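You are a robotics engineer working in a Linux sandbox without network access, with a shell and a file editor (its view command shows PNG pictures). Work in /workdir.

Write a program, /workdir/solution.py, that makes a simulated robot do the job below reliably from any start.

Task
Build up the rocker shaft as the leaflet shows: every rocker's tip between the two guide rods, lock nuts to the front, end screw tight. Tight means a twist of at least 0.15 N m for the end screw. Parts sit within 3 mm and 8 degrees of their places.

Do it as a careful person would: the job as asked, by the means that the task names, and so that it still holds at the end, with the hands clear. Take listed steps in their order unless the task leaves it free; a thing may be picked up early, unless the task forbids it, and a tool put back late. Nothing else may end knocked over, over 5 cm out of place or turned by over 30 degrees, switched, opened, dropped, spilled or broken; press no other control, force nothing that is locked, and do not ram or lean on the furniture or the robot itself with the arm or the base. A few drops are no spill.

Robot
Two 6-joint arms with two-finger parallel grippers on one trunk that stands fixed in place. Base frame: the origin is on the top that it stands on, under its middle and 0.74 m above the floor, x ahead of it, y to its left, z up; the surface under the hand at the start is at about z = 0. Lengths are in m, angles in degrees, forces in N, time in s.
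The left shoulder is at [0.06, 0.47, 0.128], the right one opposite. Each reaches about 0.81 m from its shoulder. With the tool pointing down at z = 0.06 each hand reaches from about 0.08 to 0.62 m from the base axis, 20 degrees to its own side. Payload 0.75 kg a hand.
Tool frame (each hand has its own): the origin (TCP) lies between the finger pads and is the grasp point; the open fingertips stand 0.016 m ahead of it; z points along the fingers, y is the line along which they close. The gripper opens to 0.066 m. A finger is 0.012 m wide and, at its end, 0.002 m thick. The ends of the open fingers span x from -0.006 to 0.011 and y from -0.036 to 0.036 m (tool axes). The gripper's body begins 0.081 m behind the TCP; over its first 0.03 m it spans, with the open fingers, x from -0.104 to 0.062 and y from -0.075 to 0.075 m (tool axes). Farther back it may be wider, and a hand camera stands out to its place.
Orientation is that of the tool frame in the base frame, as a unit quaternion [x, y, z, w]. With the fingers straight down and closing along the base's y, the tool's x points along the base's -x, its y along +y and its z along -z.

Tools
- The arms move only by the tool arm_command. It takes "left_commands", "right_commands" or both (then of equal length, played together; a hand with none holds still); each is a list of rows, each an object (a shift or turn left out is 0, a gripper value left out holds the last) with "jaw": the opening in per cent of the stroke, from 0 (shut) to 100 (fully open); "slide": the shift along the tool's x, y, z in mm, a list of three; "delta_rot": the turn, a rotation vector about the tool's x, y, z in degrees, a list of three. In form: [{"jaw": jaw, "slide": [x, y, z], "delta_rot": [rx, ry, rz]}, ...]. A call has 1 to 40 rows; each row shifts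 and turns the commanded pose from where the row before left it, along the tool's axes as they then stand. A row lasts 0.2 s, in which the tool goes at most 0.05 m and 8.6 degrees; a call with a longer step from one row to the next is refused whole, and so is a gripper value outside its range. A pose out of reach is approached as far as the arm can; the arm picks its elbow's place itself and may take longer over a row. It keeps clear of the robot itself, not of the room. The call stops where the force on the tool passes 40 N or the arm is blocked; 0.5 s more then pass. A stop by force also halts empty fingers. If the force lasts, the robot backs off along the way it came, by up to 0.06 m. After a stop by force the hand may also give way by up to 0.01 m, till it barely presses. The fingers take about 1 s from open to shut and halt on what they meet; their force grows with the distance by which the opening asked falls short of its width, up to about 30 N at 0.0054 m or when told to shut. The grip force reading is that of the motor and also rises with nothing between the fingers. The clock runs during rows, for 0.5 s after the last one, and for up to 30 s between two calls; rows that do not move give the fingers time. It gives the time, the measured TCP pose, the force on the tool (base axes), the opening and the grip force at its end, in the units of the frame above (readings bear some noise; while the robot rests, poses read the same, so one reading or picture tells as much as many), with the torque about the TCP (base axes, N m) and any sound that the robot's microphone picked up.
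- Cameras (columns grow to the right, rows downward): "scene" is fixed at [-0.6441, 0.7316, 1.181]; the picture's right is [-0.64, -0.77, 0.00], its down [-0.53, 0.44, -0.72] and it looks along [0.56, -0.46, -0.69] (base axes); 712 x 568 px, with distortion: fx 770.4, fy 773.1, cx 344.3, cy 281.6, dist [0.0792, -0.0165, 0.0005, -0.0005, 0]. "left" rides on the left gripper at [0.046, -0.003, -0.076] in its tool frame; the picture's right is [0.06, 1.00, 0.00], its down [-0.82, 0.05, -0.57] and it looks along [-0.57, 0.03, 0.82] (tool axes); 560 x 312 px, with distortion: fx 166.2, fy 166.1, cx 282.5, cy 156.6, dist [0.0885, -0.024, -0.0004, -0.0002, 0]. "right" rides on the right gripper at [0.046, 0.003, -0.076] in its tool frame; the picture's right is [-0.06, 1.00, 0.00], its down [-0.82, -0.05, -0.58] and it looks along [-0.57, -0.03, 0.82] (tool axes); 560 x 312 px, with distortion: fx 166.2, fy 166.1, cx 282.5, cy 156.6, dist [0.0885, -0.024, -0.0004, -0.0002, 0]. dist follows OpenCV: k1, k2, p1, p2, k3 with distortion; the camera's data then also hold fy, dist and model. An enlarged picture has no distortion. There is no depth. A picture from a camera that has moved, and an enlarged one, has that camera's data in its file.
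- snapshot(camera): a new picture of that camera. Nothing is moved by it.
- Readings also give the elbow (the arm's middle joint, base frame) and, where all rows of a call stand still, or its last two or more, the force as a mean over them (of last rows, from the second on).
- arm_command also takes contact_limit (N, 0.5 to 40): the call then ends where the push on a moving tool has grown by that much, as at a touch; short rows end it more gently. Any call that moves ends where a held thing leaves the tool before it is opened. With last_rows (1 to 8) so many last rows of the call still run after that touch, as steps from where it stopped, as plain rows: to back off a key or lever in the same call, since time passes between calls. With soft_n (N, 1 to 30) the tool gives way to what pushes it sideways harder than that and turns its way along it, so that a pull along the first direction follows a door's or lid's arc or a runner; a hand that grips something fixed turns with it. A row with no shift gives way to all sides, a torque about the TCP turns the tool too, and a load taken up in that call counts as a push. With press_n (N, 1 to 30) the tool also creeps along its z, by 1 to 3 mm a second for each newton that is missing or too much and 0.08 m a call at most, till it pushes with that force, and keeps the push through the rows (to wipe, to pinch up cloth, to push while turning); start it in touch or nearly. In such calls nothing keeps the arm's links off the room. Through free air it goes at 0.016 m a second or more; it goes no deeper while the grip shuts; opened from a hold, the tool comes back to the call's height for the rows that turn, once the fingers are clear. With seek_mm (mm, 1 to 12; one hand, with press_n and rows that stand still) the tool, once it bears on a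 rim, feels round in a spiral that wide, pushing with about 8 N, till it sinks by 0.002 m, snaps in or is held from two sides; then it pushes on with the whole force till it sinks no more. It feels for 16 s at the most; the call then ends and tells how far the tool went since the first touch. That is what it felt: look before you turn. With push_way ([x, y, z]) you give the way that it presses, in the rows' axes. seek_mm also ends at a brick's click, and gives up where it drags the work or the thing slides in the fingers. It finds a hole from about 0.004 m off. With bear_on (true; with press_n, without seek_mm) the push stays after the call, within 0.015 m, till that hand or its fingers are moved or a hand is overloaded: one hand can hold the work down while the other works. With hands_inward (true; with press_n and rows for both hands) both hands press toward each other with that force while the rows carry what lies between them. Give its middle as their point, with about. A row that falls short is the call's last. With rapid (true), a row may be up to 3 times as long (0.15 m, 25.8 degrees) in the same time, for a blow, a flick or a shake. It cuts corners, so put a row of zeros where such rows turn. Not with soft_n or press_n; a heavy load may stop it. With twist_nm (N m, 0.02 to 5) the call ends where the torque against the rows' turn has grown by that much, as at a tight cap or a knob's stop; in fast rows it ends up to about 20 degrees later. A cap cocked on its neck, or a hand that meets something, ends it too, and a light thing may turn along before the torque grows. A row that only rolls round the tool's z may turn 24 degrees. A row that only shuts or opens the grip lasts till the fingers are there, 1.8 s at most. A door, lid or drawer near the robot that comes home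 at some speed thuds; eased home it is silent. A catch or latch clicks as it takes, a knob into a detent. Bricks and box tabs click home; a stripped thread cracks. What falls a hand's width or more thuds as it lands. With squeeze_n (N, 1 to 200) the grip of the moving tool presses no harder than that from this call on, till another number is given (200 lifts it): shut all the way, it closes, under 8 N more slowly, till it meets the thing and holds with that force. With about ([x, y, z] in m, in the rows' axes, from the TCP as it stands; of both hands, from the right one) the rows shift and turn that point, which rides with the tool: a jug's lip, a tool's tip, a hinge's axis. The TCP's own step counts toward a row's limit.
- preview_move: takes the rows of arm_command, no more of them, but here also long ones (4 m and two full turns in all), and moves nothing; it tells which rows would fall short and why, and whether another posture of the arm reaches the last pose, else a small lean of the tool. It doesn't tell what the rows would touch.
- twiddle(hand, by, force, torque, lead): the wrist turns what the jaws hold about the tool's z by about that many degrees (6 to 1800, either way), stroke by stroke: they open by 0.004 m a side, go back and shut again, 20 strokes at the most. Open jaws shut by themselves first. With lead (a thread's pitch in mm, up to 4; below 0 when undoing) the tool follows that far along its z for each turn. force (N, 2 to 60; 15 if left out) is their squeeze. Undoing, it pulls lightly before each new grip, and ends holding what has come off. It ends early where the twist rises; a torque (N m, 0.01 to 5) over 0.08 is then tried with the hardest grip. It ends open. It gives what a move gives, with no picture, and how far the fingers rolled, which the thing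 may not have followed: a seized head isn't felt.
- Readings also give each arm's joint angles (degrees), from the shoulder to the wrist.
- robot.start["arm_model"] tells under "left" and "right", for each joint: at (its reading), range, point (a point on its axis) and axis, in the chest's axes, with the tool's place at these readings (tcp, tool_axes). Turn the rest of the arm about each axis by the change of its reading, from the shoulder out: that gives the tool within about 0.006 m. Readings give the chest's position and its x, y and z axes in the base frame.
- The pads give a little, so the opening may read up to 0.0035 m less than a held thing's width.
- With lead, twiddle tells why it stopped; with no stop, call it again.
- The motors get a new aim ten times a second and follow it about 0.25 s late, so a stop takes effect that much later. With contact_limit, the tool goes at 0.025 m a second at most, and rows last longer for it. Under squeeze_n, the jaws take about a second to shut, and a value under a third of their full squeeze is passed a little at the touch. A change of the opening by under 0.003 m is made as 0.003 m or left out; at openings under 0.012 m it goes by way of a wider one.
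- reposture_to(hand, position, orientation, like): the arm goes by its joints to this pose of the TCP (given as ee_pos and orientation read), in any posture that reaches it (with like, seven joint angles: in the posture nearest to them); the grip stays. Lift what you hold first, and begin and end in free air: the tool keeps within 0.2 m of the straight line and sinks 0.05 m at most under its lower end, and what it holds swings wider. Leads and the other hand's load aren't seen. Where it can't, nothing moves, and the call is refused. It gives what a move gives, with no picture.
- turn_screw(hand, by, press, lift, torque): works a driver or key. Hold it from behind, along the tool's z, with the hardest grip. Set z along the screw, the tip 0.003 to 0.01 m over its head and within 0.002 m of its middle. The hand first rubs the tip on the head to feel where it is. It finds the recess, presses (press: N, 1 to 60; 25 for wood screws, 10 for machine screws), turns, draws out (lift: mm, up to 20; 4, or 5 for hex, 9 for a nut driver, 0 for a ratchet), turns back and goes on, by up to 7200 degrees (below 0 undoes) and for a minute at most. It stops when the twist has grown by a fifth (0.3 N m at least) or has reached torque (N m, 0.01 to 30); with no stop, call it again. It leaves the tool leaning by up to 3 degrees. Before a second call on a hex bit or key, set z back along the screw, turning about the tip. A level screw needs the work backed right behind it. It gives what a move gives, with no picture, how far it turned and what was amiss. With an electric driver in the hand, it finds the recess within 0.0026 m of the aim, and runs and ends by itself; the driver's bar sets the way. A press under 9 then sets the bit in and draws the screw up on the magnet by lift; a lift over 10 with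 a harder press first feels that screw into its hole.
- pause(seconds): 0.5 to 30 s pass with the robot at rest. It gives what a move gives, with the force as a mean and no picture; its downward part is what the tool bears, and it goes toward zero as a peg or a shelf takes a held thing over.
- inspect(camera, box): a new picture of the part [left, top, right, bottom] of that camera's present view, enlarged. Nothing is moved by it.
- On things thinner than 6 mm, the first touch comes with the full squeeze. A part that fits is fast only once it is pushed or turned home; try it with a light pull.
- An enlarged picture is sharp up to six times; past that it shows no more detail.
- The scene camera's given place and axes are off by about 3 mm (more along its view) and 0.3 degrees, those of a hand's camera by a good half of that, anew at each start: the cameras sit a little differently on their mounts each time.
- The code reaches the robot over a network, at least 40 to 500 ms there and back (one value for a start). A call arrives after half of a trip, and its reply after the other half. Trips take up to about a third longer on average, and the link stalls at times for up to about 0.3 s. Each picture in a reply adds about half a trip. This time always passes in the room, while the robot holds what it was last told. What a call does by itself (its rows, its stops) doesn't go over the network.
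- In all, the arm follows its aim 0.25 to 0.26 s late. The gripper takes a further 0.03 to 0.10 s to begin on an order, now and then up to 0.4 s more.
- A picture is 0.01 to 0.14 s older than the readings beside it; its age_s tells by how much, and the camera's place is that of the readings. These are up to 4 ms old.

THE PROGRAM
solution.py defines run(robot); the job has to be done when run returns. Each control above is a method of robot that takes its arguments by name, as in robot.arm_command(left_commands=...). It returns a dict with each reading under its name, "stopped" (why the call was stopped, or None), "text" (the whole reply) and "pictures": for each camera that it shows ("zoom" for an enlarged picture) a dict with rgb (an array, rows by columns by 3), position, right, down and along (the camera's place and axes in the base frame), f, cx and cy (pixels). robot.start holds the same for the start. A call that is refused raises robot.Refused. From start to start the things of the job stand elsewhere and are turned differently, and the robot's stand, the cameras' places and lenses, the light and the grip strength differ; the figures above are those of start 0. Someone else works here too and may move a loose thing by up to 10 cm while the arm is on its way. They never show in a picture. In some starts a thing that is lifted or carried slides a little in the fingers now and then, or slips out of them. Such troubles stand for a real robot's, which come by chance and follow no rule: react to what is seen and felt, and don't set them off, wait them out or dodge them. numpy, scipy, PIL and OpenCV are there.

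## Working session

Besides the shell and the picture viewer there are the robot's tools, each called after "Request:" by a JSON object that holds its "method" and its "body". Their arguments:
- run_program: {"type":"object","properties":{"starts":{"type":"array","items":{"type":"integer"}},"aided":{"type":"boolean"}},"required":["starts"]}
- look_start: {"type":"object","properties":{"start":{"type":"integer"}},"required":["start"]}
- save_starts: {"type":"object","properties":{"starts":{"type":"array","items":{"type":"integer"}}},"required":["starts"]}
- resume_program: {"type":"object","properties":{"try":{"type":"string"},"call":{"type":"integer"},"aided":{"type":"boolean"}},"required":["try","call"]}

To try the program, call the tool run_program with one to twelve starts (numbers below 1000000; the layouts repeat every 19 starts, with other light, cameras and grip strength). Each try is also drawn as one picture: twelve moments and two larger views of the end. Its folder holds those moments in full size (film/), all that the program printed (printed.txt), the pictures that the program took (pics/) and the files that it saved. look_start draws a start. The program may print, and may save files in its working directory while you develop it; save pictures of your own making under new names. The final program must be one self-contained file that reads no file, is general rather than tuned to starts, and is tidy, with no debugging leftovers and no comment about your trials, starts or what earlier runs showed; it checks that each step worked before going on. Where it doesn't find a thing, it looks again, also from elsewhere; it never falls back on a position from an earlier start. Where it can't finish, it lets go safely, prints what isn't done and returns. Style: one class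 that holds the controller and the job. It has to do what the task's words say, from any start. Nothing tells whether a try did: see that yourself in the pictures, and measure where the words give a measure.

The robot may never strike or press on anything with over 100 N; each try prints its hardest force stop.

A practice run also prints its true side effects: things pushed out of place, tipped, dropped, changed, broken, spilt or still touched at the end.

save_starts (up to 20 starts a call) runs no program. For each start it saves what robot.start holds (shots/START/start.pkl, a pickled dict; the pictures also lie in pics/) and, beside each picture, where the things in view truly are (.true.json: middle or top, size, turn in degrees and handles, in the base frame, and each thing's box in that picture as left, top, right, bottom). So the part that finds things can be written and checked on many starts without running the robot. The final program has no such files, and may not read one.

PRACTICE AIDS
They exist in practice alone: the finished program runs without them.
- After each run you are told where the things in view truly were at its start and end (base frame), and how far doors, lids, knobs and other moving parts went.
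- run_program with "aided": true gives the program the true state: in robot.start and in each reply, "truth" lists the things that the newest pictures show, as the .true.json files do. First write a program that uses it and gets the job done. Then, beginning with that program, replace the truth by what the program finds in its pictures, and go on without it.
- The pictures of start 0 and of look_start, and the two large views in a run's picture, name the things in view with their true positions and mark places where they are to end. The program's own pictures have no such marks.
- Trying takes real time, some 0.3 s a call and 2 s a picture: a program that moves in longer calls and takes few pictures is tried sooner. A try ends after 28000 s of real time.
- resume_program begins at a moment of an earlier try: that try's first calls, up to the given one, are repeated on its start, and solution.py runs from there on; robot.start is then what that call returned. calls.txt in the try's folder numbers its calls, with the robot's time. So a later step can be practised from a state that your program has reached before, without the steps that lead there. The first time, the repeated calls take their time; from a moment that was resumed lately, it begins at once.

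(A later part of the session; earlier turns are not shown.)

```bash
cd /workdir; cat dev/src/a_head.py dev/src/b_est.py
```

```text
"""Builds up the rocker shaft on its jig.

Lengths are in mm and angles in degrees, in the base frame unless a name says otherwise.
The arms' readings are several degrees off, so a Kalman filter keeps each arm's calibration
together with the poses of the jig and the parts, and corrects all of them from the edges
seen in every hand picture.
"""
from contextlib import suppress
from itertools import combinations, islice, product
from types import SimpleNamespace as Record

import cv2
import numpy as np
from scipy.linalg import block_diag
from scipy.spatial import ConvexHull
from scipy.spatial.transform import Rotation

# The leaflet's order, from the foot of the shaft upward.
ORDER = ['collar', 'exhaust', 'pedestal', 'intake', 'sleeve', 'intake', 'pedestal', 'exhaust',
         'sleeve', 'exhaust', 'pedestal', 'intake', 'collar', 'cap']
ROCKERS = ('exhaust', 'intake')
ROUND = ('collar', 'sleeve', 'cap', 'screw')
UP = np.array([0., 0., 1.])
TABLE = np.array([[-200., -520.], [600., 520.]])            # where things are looked for
ON_TABLE = [10, 10, 0.05, 0.02, 0.02, 15]                   # doubt about a thing that stands there
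IN_HAND = [2, 1, 2, 2, 4, 2]                                # and about one just taken, in tool axes
SLIP = [0.15, 0.05, 0.15, 0.5, 0.8, 0.3]                    # how far it may move there unseen
PLAIN_MATCH, SURE_MATCH = 0.55, 0.66                        # scores to know a thing again, and anew
SURVEY_LINES = (220, 110, 330, 170)                         # x of the lines from which the hands look
TILES = [(188, 100, 378, 206), (110, 5, 300, 111), (265, 5, 455, 111)]  # what the open fingers leave free

# Arm: a shoulder, an elbow and a spherical wrist. SIDE is the sign of a shoulder's y.
SIDE = {'left': 1, 'right': -1}
OTHER = {'left': 'right', 'right': 'left'}
SHOULDER = np.array([60., 470., 128.])
UPPER_ARM, ARM_KINK = np.hypot(300, 60), np.degrees(np.arctan2(60, 300))
FOREARM, WRIST_TO_TCP = 300., 199.74
TOOL_AXES = np.array([[0., 0, 1], [0, 1, 0], [-1, 0, 0]])
JOINT_MIN = np.array([-58., -100, 28, -170, 8, -172])
JOINT_MAX = np.array([76.2, 66, 172, 170, 123, 172])
GUARD_RADIUS, GUARD_TOP = 112., 94.                         # the robot keeps a hand so far from its arm's foot
SAG = np.array([0, 0.13, 0.115, 0.45, 0.38, 0])             # how far a joint gives to its load
PLAY = np.array([0.3, 0.07, 0.2, 0.12, 0.15, 0.25])         # friction's dead band, each way
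PLAY_BY_LOAD = np.array([0, 0.075, 0.07, 0, 0, 0])
STEP_SCATTER = np.array([0.08, 0.08, 0.1, 0.2, 0.18, 0.2])  # of a joint's step, from stick-slip
STROKE = 66.
LIGHT_GRIP = 5.                                             # N; lets a part find its own way
STROKE_ANGLE = 160.                                         # of one twirl of the screw
HOVER = 40.                                                 # how high a hand waits over a place
SQUARELY = np.array([1, 1, 1.0, 1, 1, 0.5])                 # weights of a pose's error in mm and degrees
CENTRED = np.array([1, 1, 0.3, 0.5, 0.5, 0.3])
FINGERTIP = np.array([2.6, 0., 16.3])                       # middle of the tips, tool axes
TIP_CORNER = np.array([7.8, 0., 16.5])                      # and their corner on the camera's side
THREADED = 224.                                             # as low as a hand can hold a part on the shaft
SHORT_FALL = 60.                                            # a part may slide so far down the shaft by itself
LIFT_TOP, LIFT_BACK = 197., 35.                             # where the other hand takes over, and its way in
TIGHT = 0.6                                                 # N m at the wrist, 0.15 of which is its friction
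DETOUR = 12.                                                # the cost of setting a part down for a better grip
AWKWARD = 19.                                               # at this cost a part is rather drawn nearer first
ATTEMPTS = 7

# An arm's calibration, and how little is known of it at first.
OFFSET, BASE, MOUNT_TURN, MOUNT_SHIFT, WOBBLE = (slice(0, 6), slice(6, 9), slice(9, 12),
                                                 slice(12, 15), slice(15, 21))
WOBBLE_SIGMA = np.array([0.05, 0.07, 0.07, 0.15, 0.15, 0.15])
ARM_SIGMA = np.r_[1, 1, 1, 2.5, 2.5, 2.5, [7] * 3, [0.25] * 3, [1.2] * 3, WOBBLE_SIGMA]


def turn(axis, angle):
    """Rotation about the x, y or z axis (0, 1, 2)."""
    c, s = np.cos(np.radians(angle)), np.sin(np.radians(angle))
    i, j = (axis + 1) % 3, (axis + 2) % 3
    matrix = np.eye(3)
    matrix[i, i], matrix[i, j], matrix[j, i], matrix[j, j] = c, -s, s, c
    return matrix


def from_rotvec(vector):
    return cv2.Rodrigues(np.radians(vector))[0]


def to_rotvec(matrix):
    return Rotation.from_matrix(matrix).as_rotvec(degrees=True)


def yaw_of(matrix):
    return np.degrees(np.arctan2(matrix[1, 0], matrix[0, 0]))


def wrap(angle):
    return (angle + 180) % 360 - 180


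def cost_of(option):
    return option.cost


def leaning(heading, lean, side_lean=0.):
    """Tool axes with the fingers down and toward a heading; lean > 0 has the camera on top."""
    return turn(2, heading + 180) @ turn(0, side_lean) @ turn(1, 180 + lean)


def aim_at(p, R, point=FINGERTIP, weights=SQUARELY):
    """A pose for the tool, with the point of the tool that matters and how its errors count."""
    return Record(p=p, R=R, point=point, weights=weights)


def forward(hand, q):
    """TCP, tool axes and elbow of the nominal arm."""
    sign = -SIDE[hand]
    swing = turn(2, sign * q[0])
    elbow = SHOULDER * [1, -sign, 1] + (swing @ turn(1, q[1] + ARM_KINK))[:, 2] * UPPER_ARM
    forearm = swing @ turn(1, q[1] + q[2] - 90)
    wrist = forearm @ turn(0, sign * q[3]) @ turn(1, q[4]) @ turn(0, sign * q[5])
    return elbow + forearm[:, 0] * FOREARM + wrist[:, 0] * WRIST_TO_TCP, wrist @ TOOL_AXES, elbow


def inverse(hand, p, R):
    """Joint angles of the nominal arm, or None beyond its reach."""
    sign = -SIDE[hand]
    wrist = p - R[:, 2] * WRIST_TO_TCP - SHOULDER * [1, -sign, 1]
    out, span = np.hypot(*wrist[:2]), np.linalg.norm(wrist)
    if not 60 < span < UPPER_ARM + FOREARM:
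        return None
    shoulder = np.arccos((UPPER_ARM ** 2 + span ** 2 - FOREARM ** 2) / (2 * UPPER_ARM * span))
    elbow = np.arccos((UPPER_ARM ** 2 + FOREARM ** 2 - span ** 2) / (2 * UPPER_ARM * FOREARM))
    swing = np.degrees(np.arctan2(wrist[1], wrist[0]))
    q2 = np.degrees(np.arctan2(out, wrist[2]) - shoulder) - ARM_KINK
    q3 = 180 - np.degrees(elbow) + ARM_KINK
    M = (turn(2, swing) @ turn(1, q2 + q3 - 90)).T @ R @ TOOL_AXES.T
    q4, q5, q6 = np.degrees([np.arctan2(M[1, 0], -M[2, 0]), np.arccos(np.clip(M[0, 0], -1, 1)),
                             np.arctan2(M[0, 1], M[0, 2])])
    return np.array([sign * swing, q2, q3, sign * q4, q5, sign * q6])


def gravity_load(hand, q):
    """The weight's torque on each joint, in a unit that SAG and PLAY_BY_LOAD go by."""
    def energy(angles):
        p, R, elbow = forward(hand, angles)
        return 0.8 * elbow[2] + 1.6 * p[2] - (0.6 * WRIST_TO_TCP + 100) * R[2, 2]

    return (np.array([energy(q + step) for step in 0.01 * np.eye(6)]) - energy(q)) / np.radians(1)


# Shapes, made of convex solids.

def circle(radius, x=0., y=0., corners=24):
    angles = np.arange(corners) * 2 * np.pi / corners
    return np.c_[np.cos(angles), np.sin(angles)] * radius * (1 + 3.3 / corners ** 2) + [x, y]


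def polygon(width, corners, first=0.):
    """A regular outline, so wide across its flats, with its first corner at that angle."""
    angles = np.radians(first + np.arange(corners) * 360 / corners)
    return np.c_[np.cos(angles), np.sin(angles)] * width / 2 / np.cos(np.pi / corners)


def rectangle(x0, x1, y0, y1):
    return np.array([(x0, y0), (x1, y0), (x1, y1), (x0, y1)], float)


def mirrored(half):
    return np.array(half + [(x, -y) for x, y in half[::-1]], float)


def level(outline, z):
    return np.c_[outline, np.full(len(outline), float(z))]


def hull(*layers, bore=0., plain=True):
    """The solid round these points; plain: its outline shows plainly in pictures."""
    points = np.concatenate(layers).astype(float)
    mesh = ConvexHull(points)
    pairs = np.array([(face, other) for face, others in enumerate(mesh.neighbors) for other in others
                      if face < other and mesh.equations[face, :3] @ mesh.equations[other, :3] < 0.99999])
    ends = points[[np.intersect1d(*mesh.simplices[pair]) for pair in pairs]]
    low, high = points.min(0), points.max(0)
    return Record(corners=points[mesh.vertices], planes=np.unique(mesh.equations.round(6), axis=0),
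                  ends=ends, faces=mesh.equations[pairs], middle=points.mean(0), low=low, high=high,
                  size=np.linalg.norm(points - points.mean(0), axis=1).max(), bore=bore, plain=plain)


def prism(outline, bottom, top, **options):
    return hull(level(outline, bottom), level(outline, top), **options)


def shape(height, solids, rims=(), fine_rims=()):
    """rims are (radius, z) of circles about the z axis; the fine ones show only from close by."""
    return Record(height=height, solids=solids, rims=list(rims), fine_rims=list(fine_rims))


def bored(outline, height, *extras):
    return shape(height, [prism(outline, 0.3, height - 0.3, bore=BORE), *extras], [(BORE, height - CHAMFER)],
                 [(BORE + CHAMFER, height), (BORE, CHAMFER)])


BORE, CHAMFER = 9.15, 1.4
SHAFT_TOP, SEAT = 257.6, 36.
CAP_SEAT, CAP_TOP, SCREW_DROPPED = 253.6, 264.6, 272.1
SCREW_HEAD, SCREW_LENGTH, SCREW_PITCH = 8., 18., 1.25
SCREW_IN_BLOCK, KEY_IN_BLOCK = np.array([0., -70., 36.]), np.array([0., 0., 6.])
HANDLE = np.array([0., 0., 76.])                            # the middle of the key's T-handle
LEAFLET = np.array([(-210., -97, 0), (210, -97, 0), (210, 38, 265), (-210, 38, 265)])
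ROCKER = bored(mirrored([(44.5, 2), (40, 6), (3.6, 15.25), (-3, 15.25), (-28.5, 7.6), (-33.2, 3)]), 16,
               prism(rectangle(-29, -20, -17, 15), 3, 13, plain=False))
SHAPES = {
    'exhaust': ROCKER,
    'intake': ROCKER,
    'pedestal': bored(mirrored([(28, 19), (4, 19), (-9.3, 11.1), (-12.6, 7.25), (-14.3, 2.5)])[:, ::-1], 20),
    'sleeve': bored(circle(12.9), 20),
    'collar': bored(circle(13.95), 10),
    'cap': shape(11, [prism(circle(13.95), 0.5, 10.5, bore=4.3)], [(4.3, 10.2)]),
    'screw': shape(SCREW_HEAD, [prism(circle(6.5), 0, 7.6), prism(circle(4), -17.4, 0)]),
    'key': shape(84, [prism(polygon(6, 6), 0, 55), hull(level(circle(4.5), 55), level(circle(6.3), 68)),
                      hull(*[np.roll(level(polygon(width, 8, 22.5), x), 1, 1) + HANDLE
                             for width, x in ((9, -32), (16, -27.5), (16, 27.5), (9, 32))])]),
    # The block's origin lies under the key's hole.
    'block': shape(36, [prism(rectangle(-30, 30, -95, 25), 0, 35.5)], [], [(4.75, 36)]),
    # The leaflet's stand has a margin all round, as only the scene camera measures it.
    'leaflet': shape(275, [hull(level(rectangle(-230, 230, -110, 110), 0), level(rectangle(-230, 230, 28, 55), 275))]),
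    # The jig's x points from the shaft to the fence; the rods stand at -y.
    'jig': shape(SHAFT_TOP, [
        hull(level(circle(9), SEAT), level(circle(9), SHAFT_TOP - 1.5), level(circle(7.5), SHAFT_TOP), bore=4.),
        prism(rectangle(-54, 54, -68.9, 68.9), 0, 10),
        prism(rectangle(-20, 29, -20, 20), 10, SEAT, plain=False),
        hull(level(rectangle(29.2, 37.2, -20, 20), 10), level(rectangle(29.2, 37.2, -20, 20), 230.5),
             level(rectangle(33, 37.2, -20, 20), 237.5)),
        *[hull(level(circle(2.9, x, -35.9, 12), 10), level(circle(2.9, x, -35.9, 12), 237.5), [(x, -35.9, 240.5)])
          for x in (-13.5, 13.5)],
        *[prism(circle(4.6, x, y, 12), 10, 14) for x in (-44.3, 44.3) for y in (-59.4, 59.4)]],
        [(4., SHAFT_TOP - 0.8)], [(7.5, SHAFT_TOP)]),
    'trunk': shape(700, [prism(circle(52), 0, 72), prism(rectangle(-45, 40, -40, 40), 72, 135),
                         hull(level(circle(30), 100), level(circle(30, -160), 560)),
                         *[prism(circle(105, 60, y, 8), 0, 30) for y in (-470, 470)],
                         *[prism(circle(70, 60, y, 8), 30, 130) for y in (-470, 470)]]),
}
# Ways to grip a part: the point between the fingertips, the hand's heading, the width, a cost
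# and, for the key, a lean to the side.
FLANK = 15                                                  # the slant of a rocker's sides
ROCKER_GRIPS = [((-back, back * sign, 8), ahead + skew * sign, width, cost) for ahead in (0, 180) for sign in (1, -1)
                for skew, back, width, cost in ((0, 0, 30.5, 0), (FLANK, 0, 31, 2), (30, 1, 36, 6), (45, 2, 46, 12))
                if skew or sign > 0]
GRIPS = {
    'exhaust': ROCKER_GRIPS,
    'intake': ROCKER_GRIPS,
    'key': [(HANDLE + 4 * leaning(heading, 0, side)[:, 2] + 16 * bool(side) * turn(2, heading)[:, 0],
             heading, 22.6 if side else 16, 8 * bool(side), side) for heading in (0, 180) for side in (0, 45, -45)],
    'pedestal': [((0, 6.8, 10), heading, 42.5, 0) for heading in (0, 180)]
                + [((0, 14, 10), heading, 38, 1) for heading in (90, 270)]
                + [((5.4 * sign, 8, 10), ahead - 34 * sign, 48, 3) for ahead in (0, 180) for sign in (1, -1)],
    **{kind: [((0, 0, z), heading, width, 0) for heading in range(0, 360, 15)]
       for kind, z, width in (('collar', 4, 28), ('cap', 4.5, 28), ('sleeve', 10, 26), ('screw', 4.5, 13))},
}
THREADING_LEANS = (30, 36, 24, 18, 41)                      # the camera then looks down the bore
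ALL_LEANS = THREADING_LEANS + (10, 0, -15, -30, -40, -46, -51, -56)
# The finger on the tool's +y side when the jaws are shut, and the boxes that hold the rest of a hand.
FINGER = hull([(-2.6, 0, 16.5), (7.8, 0, 16.5), (-2.6, 1.6, 16.5), (7.8, 1.6, 16.5),
               (-27, 7, -56), (28, 5, -50), (-27, 24, -56), (29, 24, -48),
               (-20, 7, -81), (20, 7, -81), (-20, 26, -81), (20, 26, -81)])
PALM = [((-32, 35), (-75, 75), (-111, -81)), ((35, 62), (-16, 16), (-111, -81)),
        ((-104, -45), (-30, 30), (-125, -92)), ((-75, -32), (-30, 30), (-150, -81))]
SHAPES['finger'] = shape(0, [FINGER])
SHAPES['palm'] = shape(0, [*(prism(rectangle(*x, *y), *z) for x, y, z in PALM), prism(circle(45, corners=8), -240, -111)])


def along_segments(ends, lengths, spacing):
    """Points spread evenly over line segments, and the segment that each lies on."""
    total = np.cumsum(lengths)
    count = max(8, int(total[-1] / spacing))
    places = (np.arange(count) + 0.5) * total[-1] / count
    index = np.searchsorted(total, places)
    back = (total[index] - places) / lengths[index]
    return ends[index, 1] + back[:, None] * (ends[index, 0] - ends[index, 1]), index


def wire(solid, spacing):
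    """Points along a solid's edges."""
    lengths = np.linalg.norm(solid.ends[:, 1] - solid.ends[:, 0], axis=1)
    return np.r_[solid.corners, along_segments(solid.ends, lengths, spacing)[0]]


def box_points(x, y, z):
    return np.array(list(product(*(np.linspace(a, b, int((b - a) / 14) + 2) for a, b in (x, y, z)))))
< truncated lines 284-430 >
...th'] * 1000

    def tool(self, hand, q=None, cal=None):
        """Where the tool truly is at these joint readings."""
        q = self.joints(hand) if q is None else q
        cal = self.arms[hand].cal if cal is None else cal
        p, R, _ = forward(hand, q + cal[OFFSET] + cal[WOBBLE])
        return p + cal[BASE], R

    def camera(self, hand, q=None, cal=None):
        cal = self.arms[hand].cal if cal is None else cal
        p, R = self.tool(hand, q, cal)
        position, axes = self.arms[hand].mount
        return p + R @ (position + cal[MOUNT_SHIFT]), R @ from_rotvec(cal[MOUNT_TURN]) @ axes

    def reach(self, hand, p, R, spare=0.):
        """Joint readings that truly put the tool there, or None if the arm can't."""
        cal = self.arms[hand].cal
        q = inverse(hand, p - cal[BASE], R)
        if q is None:
            return None
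        q = wrap(q - cal[OFFSET] - cal[WOBBLE])
        return q if (q > JOINT_MIN + spare).all() and (q < JOINT_MAX - spare).all() else None

    def pose(self, body):
        """A body's pose is kept in the base frame, or in the frame of the tool that holds it."""
        if body.hand is None:
            return body.p, body.R
        p, R = self.tool(body.hand)
        return p + R @ body.p, R @ body.R

    @staticmethod
    def new_body(kind, p, yaw=0.):
        return Record(kind=kind, form=SHAPES[kind], p=np.array(p, float), R=turn(2, yaw),
                      hand=None, state=None, mounted=False, spurned=[])

    def limbs(self, hand):
        """A hand as bodies that stand in the way: two fingers, then the palm."""
        fingers = [Record(form=SHAPES['finger'], p=np.array([0, sign * self.opening(hand) / 2, 0]),
                          R=np.diag([1., sign, 1.]), hand=hand) for sign in (1, -1)]
        return fingers + [Record(form=SHAPES['palm'], p=np.zeros(3), R=np.eye(3), hand=hand)]

    def doubt(self, body, sigmas, axes=np.eye(3)):
        """Forgets how well a body was known; sigmas are shifts and turns about the given axes."""
        if body.state is None:
            body.state = self.new_state(np.zeros(6))
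        self.covariance[body.state] = self.covariance[:, body.state] = 0
        frame = block_diag(axes, axes)
        self.covariance[np.ix_(body.state, body.state)] = frame @ np.diag(np.square(sigmas)) @ frame.T

    def keep(self, body, shift=20.):
        """Takes a body that stands on the table into the model."""
        self.doubt(body, [shift, shift] + ON_TABLE[2:])
        self.bodies.append(body)

    def correct(self, change):
        for arm in self.arms.values():
            arm.cal += change[arm.state]
        for body in self.bodies:
            if body.state is not None:
                body.p = body.p + change[body.state[:3]]
                body.R = from_rotvec(change[body.state[3:]]) @ body.R

    def remember(self):
        return (self.covariance.copy(), [(arm, arm.cal.copy()) for arm in self.arms.values()],
                [(body, body.p, body.R) for body in self.bodies])

    def go_back_to(self, memory):
        covariance, arms, bodies = memory
        self.covariance, self.bodies = covariance.copy(), [body for body, _, _ in bodies]
        for arm, cal in arms:
            arm.cal = cal.copy()
        for body, p, R in bodies:
            body.p, body.R = p, R

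    def forget(self, body):
        self.bodies = [other for other in self.bodies if other is not body]

    def loose(self, *kinds):
        """The parts that lie on the table, all or of the given kinds."""
        return [body for body in self.bodies
                if body.kind in (kinds or ORDER) and body.hand is None and not body.mounted]

    def the(self, kind):
        return next((body for body in self.bodies if body.kind == kind), None)

    def held(self, hand):
        return next((body for body in self.bodies if body.hand == hand), None)

    def knows(self, body):
        return any(body is other for other in self.bodies)

    def age_wobble(self, arm, q):
        """The part of the error that belongs to one posture fades as the arm leaves it."""
        travel = np.linalg.norm(q - arm.last_seen)
        if travel > 0.3:
            kept, state = 0.95 * np.exp(-travel / 25), arm.state[WOBBLE]
            arm.cal[WOBBLE] *= kept
            self.covariance[state] *= kept
            self.covariance[:, state] *= kept
            self.covariance[state, state] += (1 - kept ** 2) * WOBBLE_SIGMA ** 2
            arm.last_seen = q

    def twists(self, frame, hand):
        """How the tool's or the camera's frame moves with each number of the arm's calibration."""
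        arm = self.arms[hand]
        p, R = frame(hand)
        result = np.zeros((6, len(self.covariance)))
        for k, step in zip(arm.state, np.eye(len(arm.cal)) * 1e-3):
            moved, turned = frame(hand, cal=arm.cal + step)
            spin = (turned @ R.T)[[2, 0, 1], [1, 2, 0]] / 1e-3
            result[:, k] = np.r_[(moved - p) / 1e-3 - np.cross(spin, p), spin]
        return result

    def body_twists(self, body):
        """How a body moves with each number of the model."""
        motion, axes = np.zeros((6, len(self.covariance))), np.eye(3)
        if body.hand:
            motion, axes = self.twists(self.tool, body.hand), self.tool(body.hand)[1]
        if body.state is not None:
            p, spins = self.pose(body)[0], np.radians(axes)
            motion[:, body.state] += np.block([[axes, np.cross(p, spins.T).T], [np.zeros((3, 3)), spins]])
        return motion

    def allow_slip(self, body):
        """A held body may have shifted a little, and swung about the fingertips."""
        slip = np.eye(6)
        slip[:3, 3:] = np.radians(np.cross(np.eye(3), body.p - FINGERTIP).T)
        self.covariance[np.ix_(body.state, body.state)] += slip * np.square(SLIP) @ slip.T

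    def touches(self, body, point, seat, height):
        """Corrects the model by a touch: this point of a held body is as high as the seat's top."""
        motion = self.body_twists(body) - self.body_twists(seat)
        rate = motion[2] + np.cross(motion[3:].T, point)[:, 2]
        spread = self.covariance @ rate
        gain = spread / (rate @ spread + 0.2 ** 2)
        self.correct(gain * (height - point[2]))
        self.covariance -= np.outer(gain, spread)

    # Seeing.

    def photograph(self, hand, box):
        picture = self.robot.inspect(camera=hand, box=[int(round(v)) for v in box])['pictures']['zoom']
        return self.new_view(hand, picture)

    def look_at(self, hand, point, radius):
        """An enlarged picture of what lies within the radius of a point."""
        lens = self.arms[hand].lens
        eye, axes = self.camera(hand)
        local = (point - eye) @ axes
        local[2] = max(local[2], 0.3 * np.linalg.norm(local))
        matrix = np.array([[lens['f'], 0, lens['cx']], [0, lens.get('fy', lens['f']), lens['cy']], [0, 0, 1]])
        middle = cv2.projectPoints(local[None], np.zeros(3), np.zeros(3), matrix, np.array(lens['dist']))[0].ravel()
        size = np.array(lens['rgb'].shape[1::-1])
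        half = size * np.clip(lens['f'] * radius * np.linalg.norm(local) / local[2] ** 2 / size[1], 1 / 12, 1 / 2)
        middle = np.clip(middle, half, size - half)
        return self.photograph(hand, np.r_[middle - half, middle + half])

    def new_view(self, hand, picture):
        for arm in self.arms.values():
            self.age_wobble(arm, self.joints(arm.hand))
        rgb = picture['rgb'].astype(np.float32)
        image = np.sqrt(rgb + 8) * 11 / np.sqrt(np.clip(np.median(rgb), 70, 200) + 8)
        return Record(hand=hand, limbs=self.limbs(hand)[:2] + self.limbs(OTHER[hand]), rgb=rgb, image=image, fields={},
                      smooth=cv2.GaussianBlur(image, (0, 0), 0.9), focal=picture['f'],
                      centre=np.array([picture['cx'], picture['cy']]), size=np.array(rgb.shape[1::-1]))

    def project(self, view, points):
        eye, axes = self.camera(view.hand)
        local = (points - eye) @ axes
        return view.centre + view.focal * local[..., :2] / np.maximum(local[..., 2:], 1)

    def on_level(self, view, pixels, z):
        """The points at height z that these pixels show."""
        eye, axes = self.camera(view.hand)
        flat = (np.array(pixels, float) - view.centre) / view.focal
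        rays = np.concatenate([flat, np.ones_like(flat[..., :1])], -1) @ axes.T
        return eye + rays * (z - eye[2]) / np.minimum(rays[..., 2:], -0.2)

    def behind(self, view, points, body, margin):
        p, R = self.pose(body)
        local = (np.vstack([self.camera(view.hand)[0], points]) - p) @ R
        return np.any([blocks_view(solid, local[0], local[1:], margin) for solid in body.form.solids], 0)

    def behind_hands(self, view, points, margin=1.5):
        return np.any([self.behind(view, points, limb, margin) for limb in view.limbs], 0)

    def visible(self, view, points, owner=None):
        pixels = self.project(view, points)
        seen = ((pixels > 3) & (pixels < view.size - 4)).all(1)
        if not seen.any():
            return seen
        seen &= ~self.behind_hands(view, points)
        for body in self.bodies:
            if body is not owner and not (owner and body.kind == owner.kind == 'jig'):
                seen &= ~self.behind(view, points, body, 0.2)
        return seen & ~self.behind(view, points, owner, -0.45) if owner else seen

    def edges(self, view, body, fine=False, spacing=5., heights=(-np.inf, np.inf)):
        """The edges that a body should show in a picture, about spacing pixels apart."""
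        p, R = self.pose(body)
        eye, axes = self.camera(view.hand)
        pixel = max((p + R[:, 2] * min(body.form.height, heights[1]) - eye) @ axes[:, 2], 20) / view.focal
        points, tangents, loops = shape_edges(body.form, (eye - p) @ R, spacing / view.focal, fine and pixel < 0.24)
        wanted = (points[:, 2] > heights[0]) & (points[:, 2] < heights[1])
        seen = wanted & self.visible(view, p + points @ R.T, body)
        local, points, tangents = points[seen], p + points[seen] @ R.T, tangents[seen] @ R.T
        pixels = self.project(view, points)
        normals = (self.project(view, points + 0.01 * tangents) - pixels)[:, ::-1] * [-1, 1]
        normals /= np.linalg.norm(normals, axis=1, keepdims=True) + 1e-12
        return Record(local=local, points=points, pixels=pixels, normals=normals, loops=loops[seen],
                      share=seen.sum() / max(wanted.sum(), 1), pixel=pixel)

    def match(self, view, edges, radius, angles=(0,), scales=(1,)):
        """Slides edges over the picture, up to radius pixels; gives the best score and place."""
        if len(edges.pixels) < 8:
            return 0., edges.pixels
        blur = int(np.clip(round(0.55 / edges.pixel), 1, 4))
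        if blur not in view.fields:
            view.fields[blur] = edge_field(view.image, blur)
        steps = np.arange(-(radius // blur), radius // blur + 1) * blur * 1.
        shifts = np.stack(np.meshgrid(steps, steps), -1).reshape(-1, 1, 2)
        shifts = shifts[np.linalg.norm(shifts[:, 0], axis=1) <= radius + 0.5]
        middle, best = edges.pixels.mean(0), (-1., None)
        for angle, scale in product(angles, scales):
            spin = turn(2, angle)[:2, :2].T
            pixels = middle + (edges.pixels - middle) @ spin * scale
            scores = np.concatenate([edge_strength(view.fields[blur], pixels + some, edges.normals @ spin).mean(1)
                                     for some in np.array_split(shifts, len(shifts) // 8000 + 1)])
            if scores.max() > best[0]:
                best = scores.max(), pixels + shifts[scores.argmax(), 0]
        return best

    def fit(self, view, bodies, matched=(), reach=4.):
        """Corrects the whole model from the edges of these bodies (iterated Kalman update).

        matched: (body, edges, pixels) that match gave; the fit sets out from those.
        """
        size = len(self.covariance)
        change = np.zeros(size)
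        for stage in [None] * (3 if matched else 0) + [reach, reach, reach * 0.6, 2., 1.5, 1.5]:
            camera_twists = self.twists(self.camera, view.hand)
            information, pull = np.zeros((size, size)), np.zeros(size)
            for body, edges, offsets, weights in self.observe(view, bodies, matched, stage):
                normal, gradient = self.edge_equations(view, edges, offsets, weights)
                motion = self.body_twists(body) - camera_twists
                information += motion.T @ normal @ motion
                pull += motion.T @ (gradient + normal @ motion @ change)
            gain = self.covariance @ np.linalg.inv(np.eye(size) + information @ self.covariance)
            self.correct(gain @ pull - change)
            change = gain @ pull
        self.covariance = (gain + gain.T) / 2

    def observe(self, view, bodies, matched, reach):
        if reach is None:
            for body, edges, pixels in matched:
                p, R = self.pose(body)
                edges.points = p + edges.local @ R.T
                offsets = ((pixels - self.project(view, edges.points)) * edges.normals).sum(1)
                yield body, edges, offsets, np.ones(len(offsets))
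            return
        for body in bodies:
            edges = self.edges(view, body, fine=reach <= 2)
            if len(edges.points) >= 8:
                offsets, weights = measure_edges(view.smooth, edges.pixels, edges.normals, max(reach, 1.5))
                yield body, edges, offsets, weights / (1 + (offsets / (0.5 * reach)) ** 2)

    def edge_equations(self, view, edges, offsets, weights):
        """Normal equations for a body's twist, allowing for a small bias in each loop of edges."""
        eye, axes = self.camera(view.hand)
        local = (edges.points - eye) @ axes
        depthwise = -(edges.normals * local[:, :2]).sum(1) / local[:, 2]
        rate = view.focal / local[:, 2:] * np.c_[edges.normals, depthwise] @ axes.T
        loops = edges.loops[:, None] == np.unique(edges.loops)
        biases = np.c_[loops, loops * edges.normals[:, :1], loops * edges.normals[:, 1:]]
        sigmas = np.repeat([0.4 + 0.12 / edges.pixel, 0.25 + 0.03 / edges.pixel], [loops.shape[1], 2 * loops.shape[1]])
        design = np.c_[rate, np.cross(edges.points, rate), biases]
        normal, gradient = design.T * weights @ design, design.T @ (weights * offsets)
        share = normal[:6, 6:] @ np.linalg.inv(normal[6:, 6:] + np.diag(sigmas ** -2.))
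        return normal[:6, :6] - share @ normal[6:, :6], gradient[:6] - share @ gradient[6:]

    def agreement(self, view, body):
        """The share of a body's edges that are found where the model has them."""
        edges = self.edges(view, body)
        if len(edges.points) < 8:
            return 0.
        slack = 1 + 0.35 / edges.pixel
        offsets, weights = measure_edges(view.smooth, edges.pixels, edges.normals, 2 * slack)
        return np.mean((np.abs(offsets) < slack) & (weights > 0.2))
```

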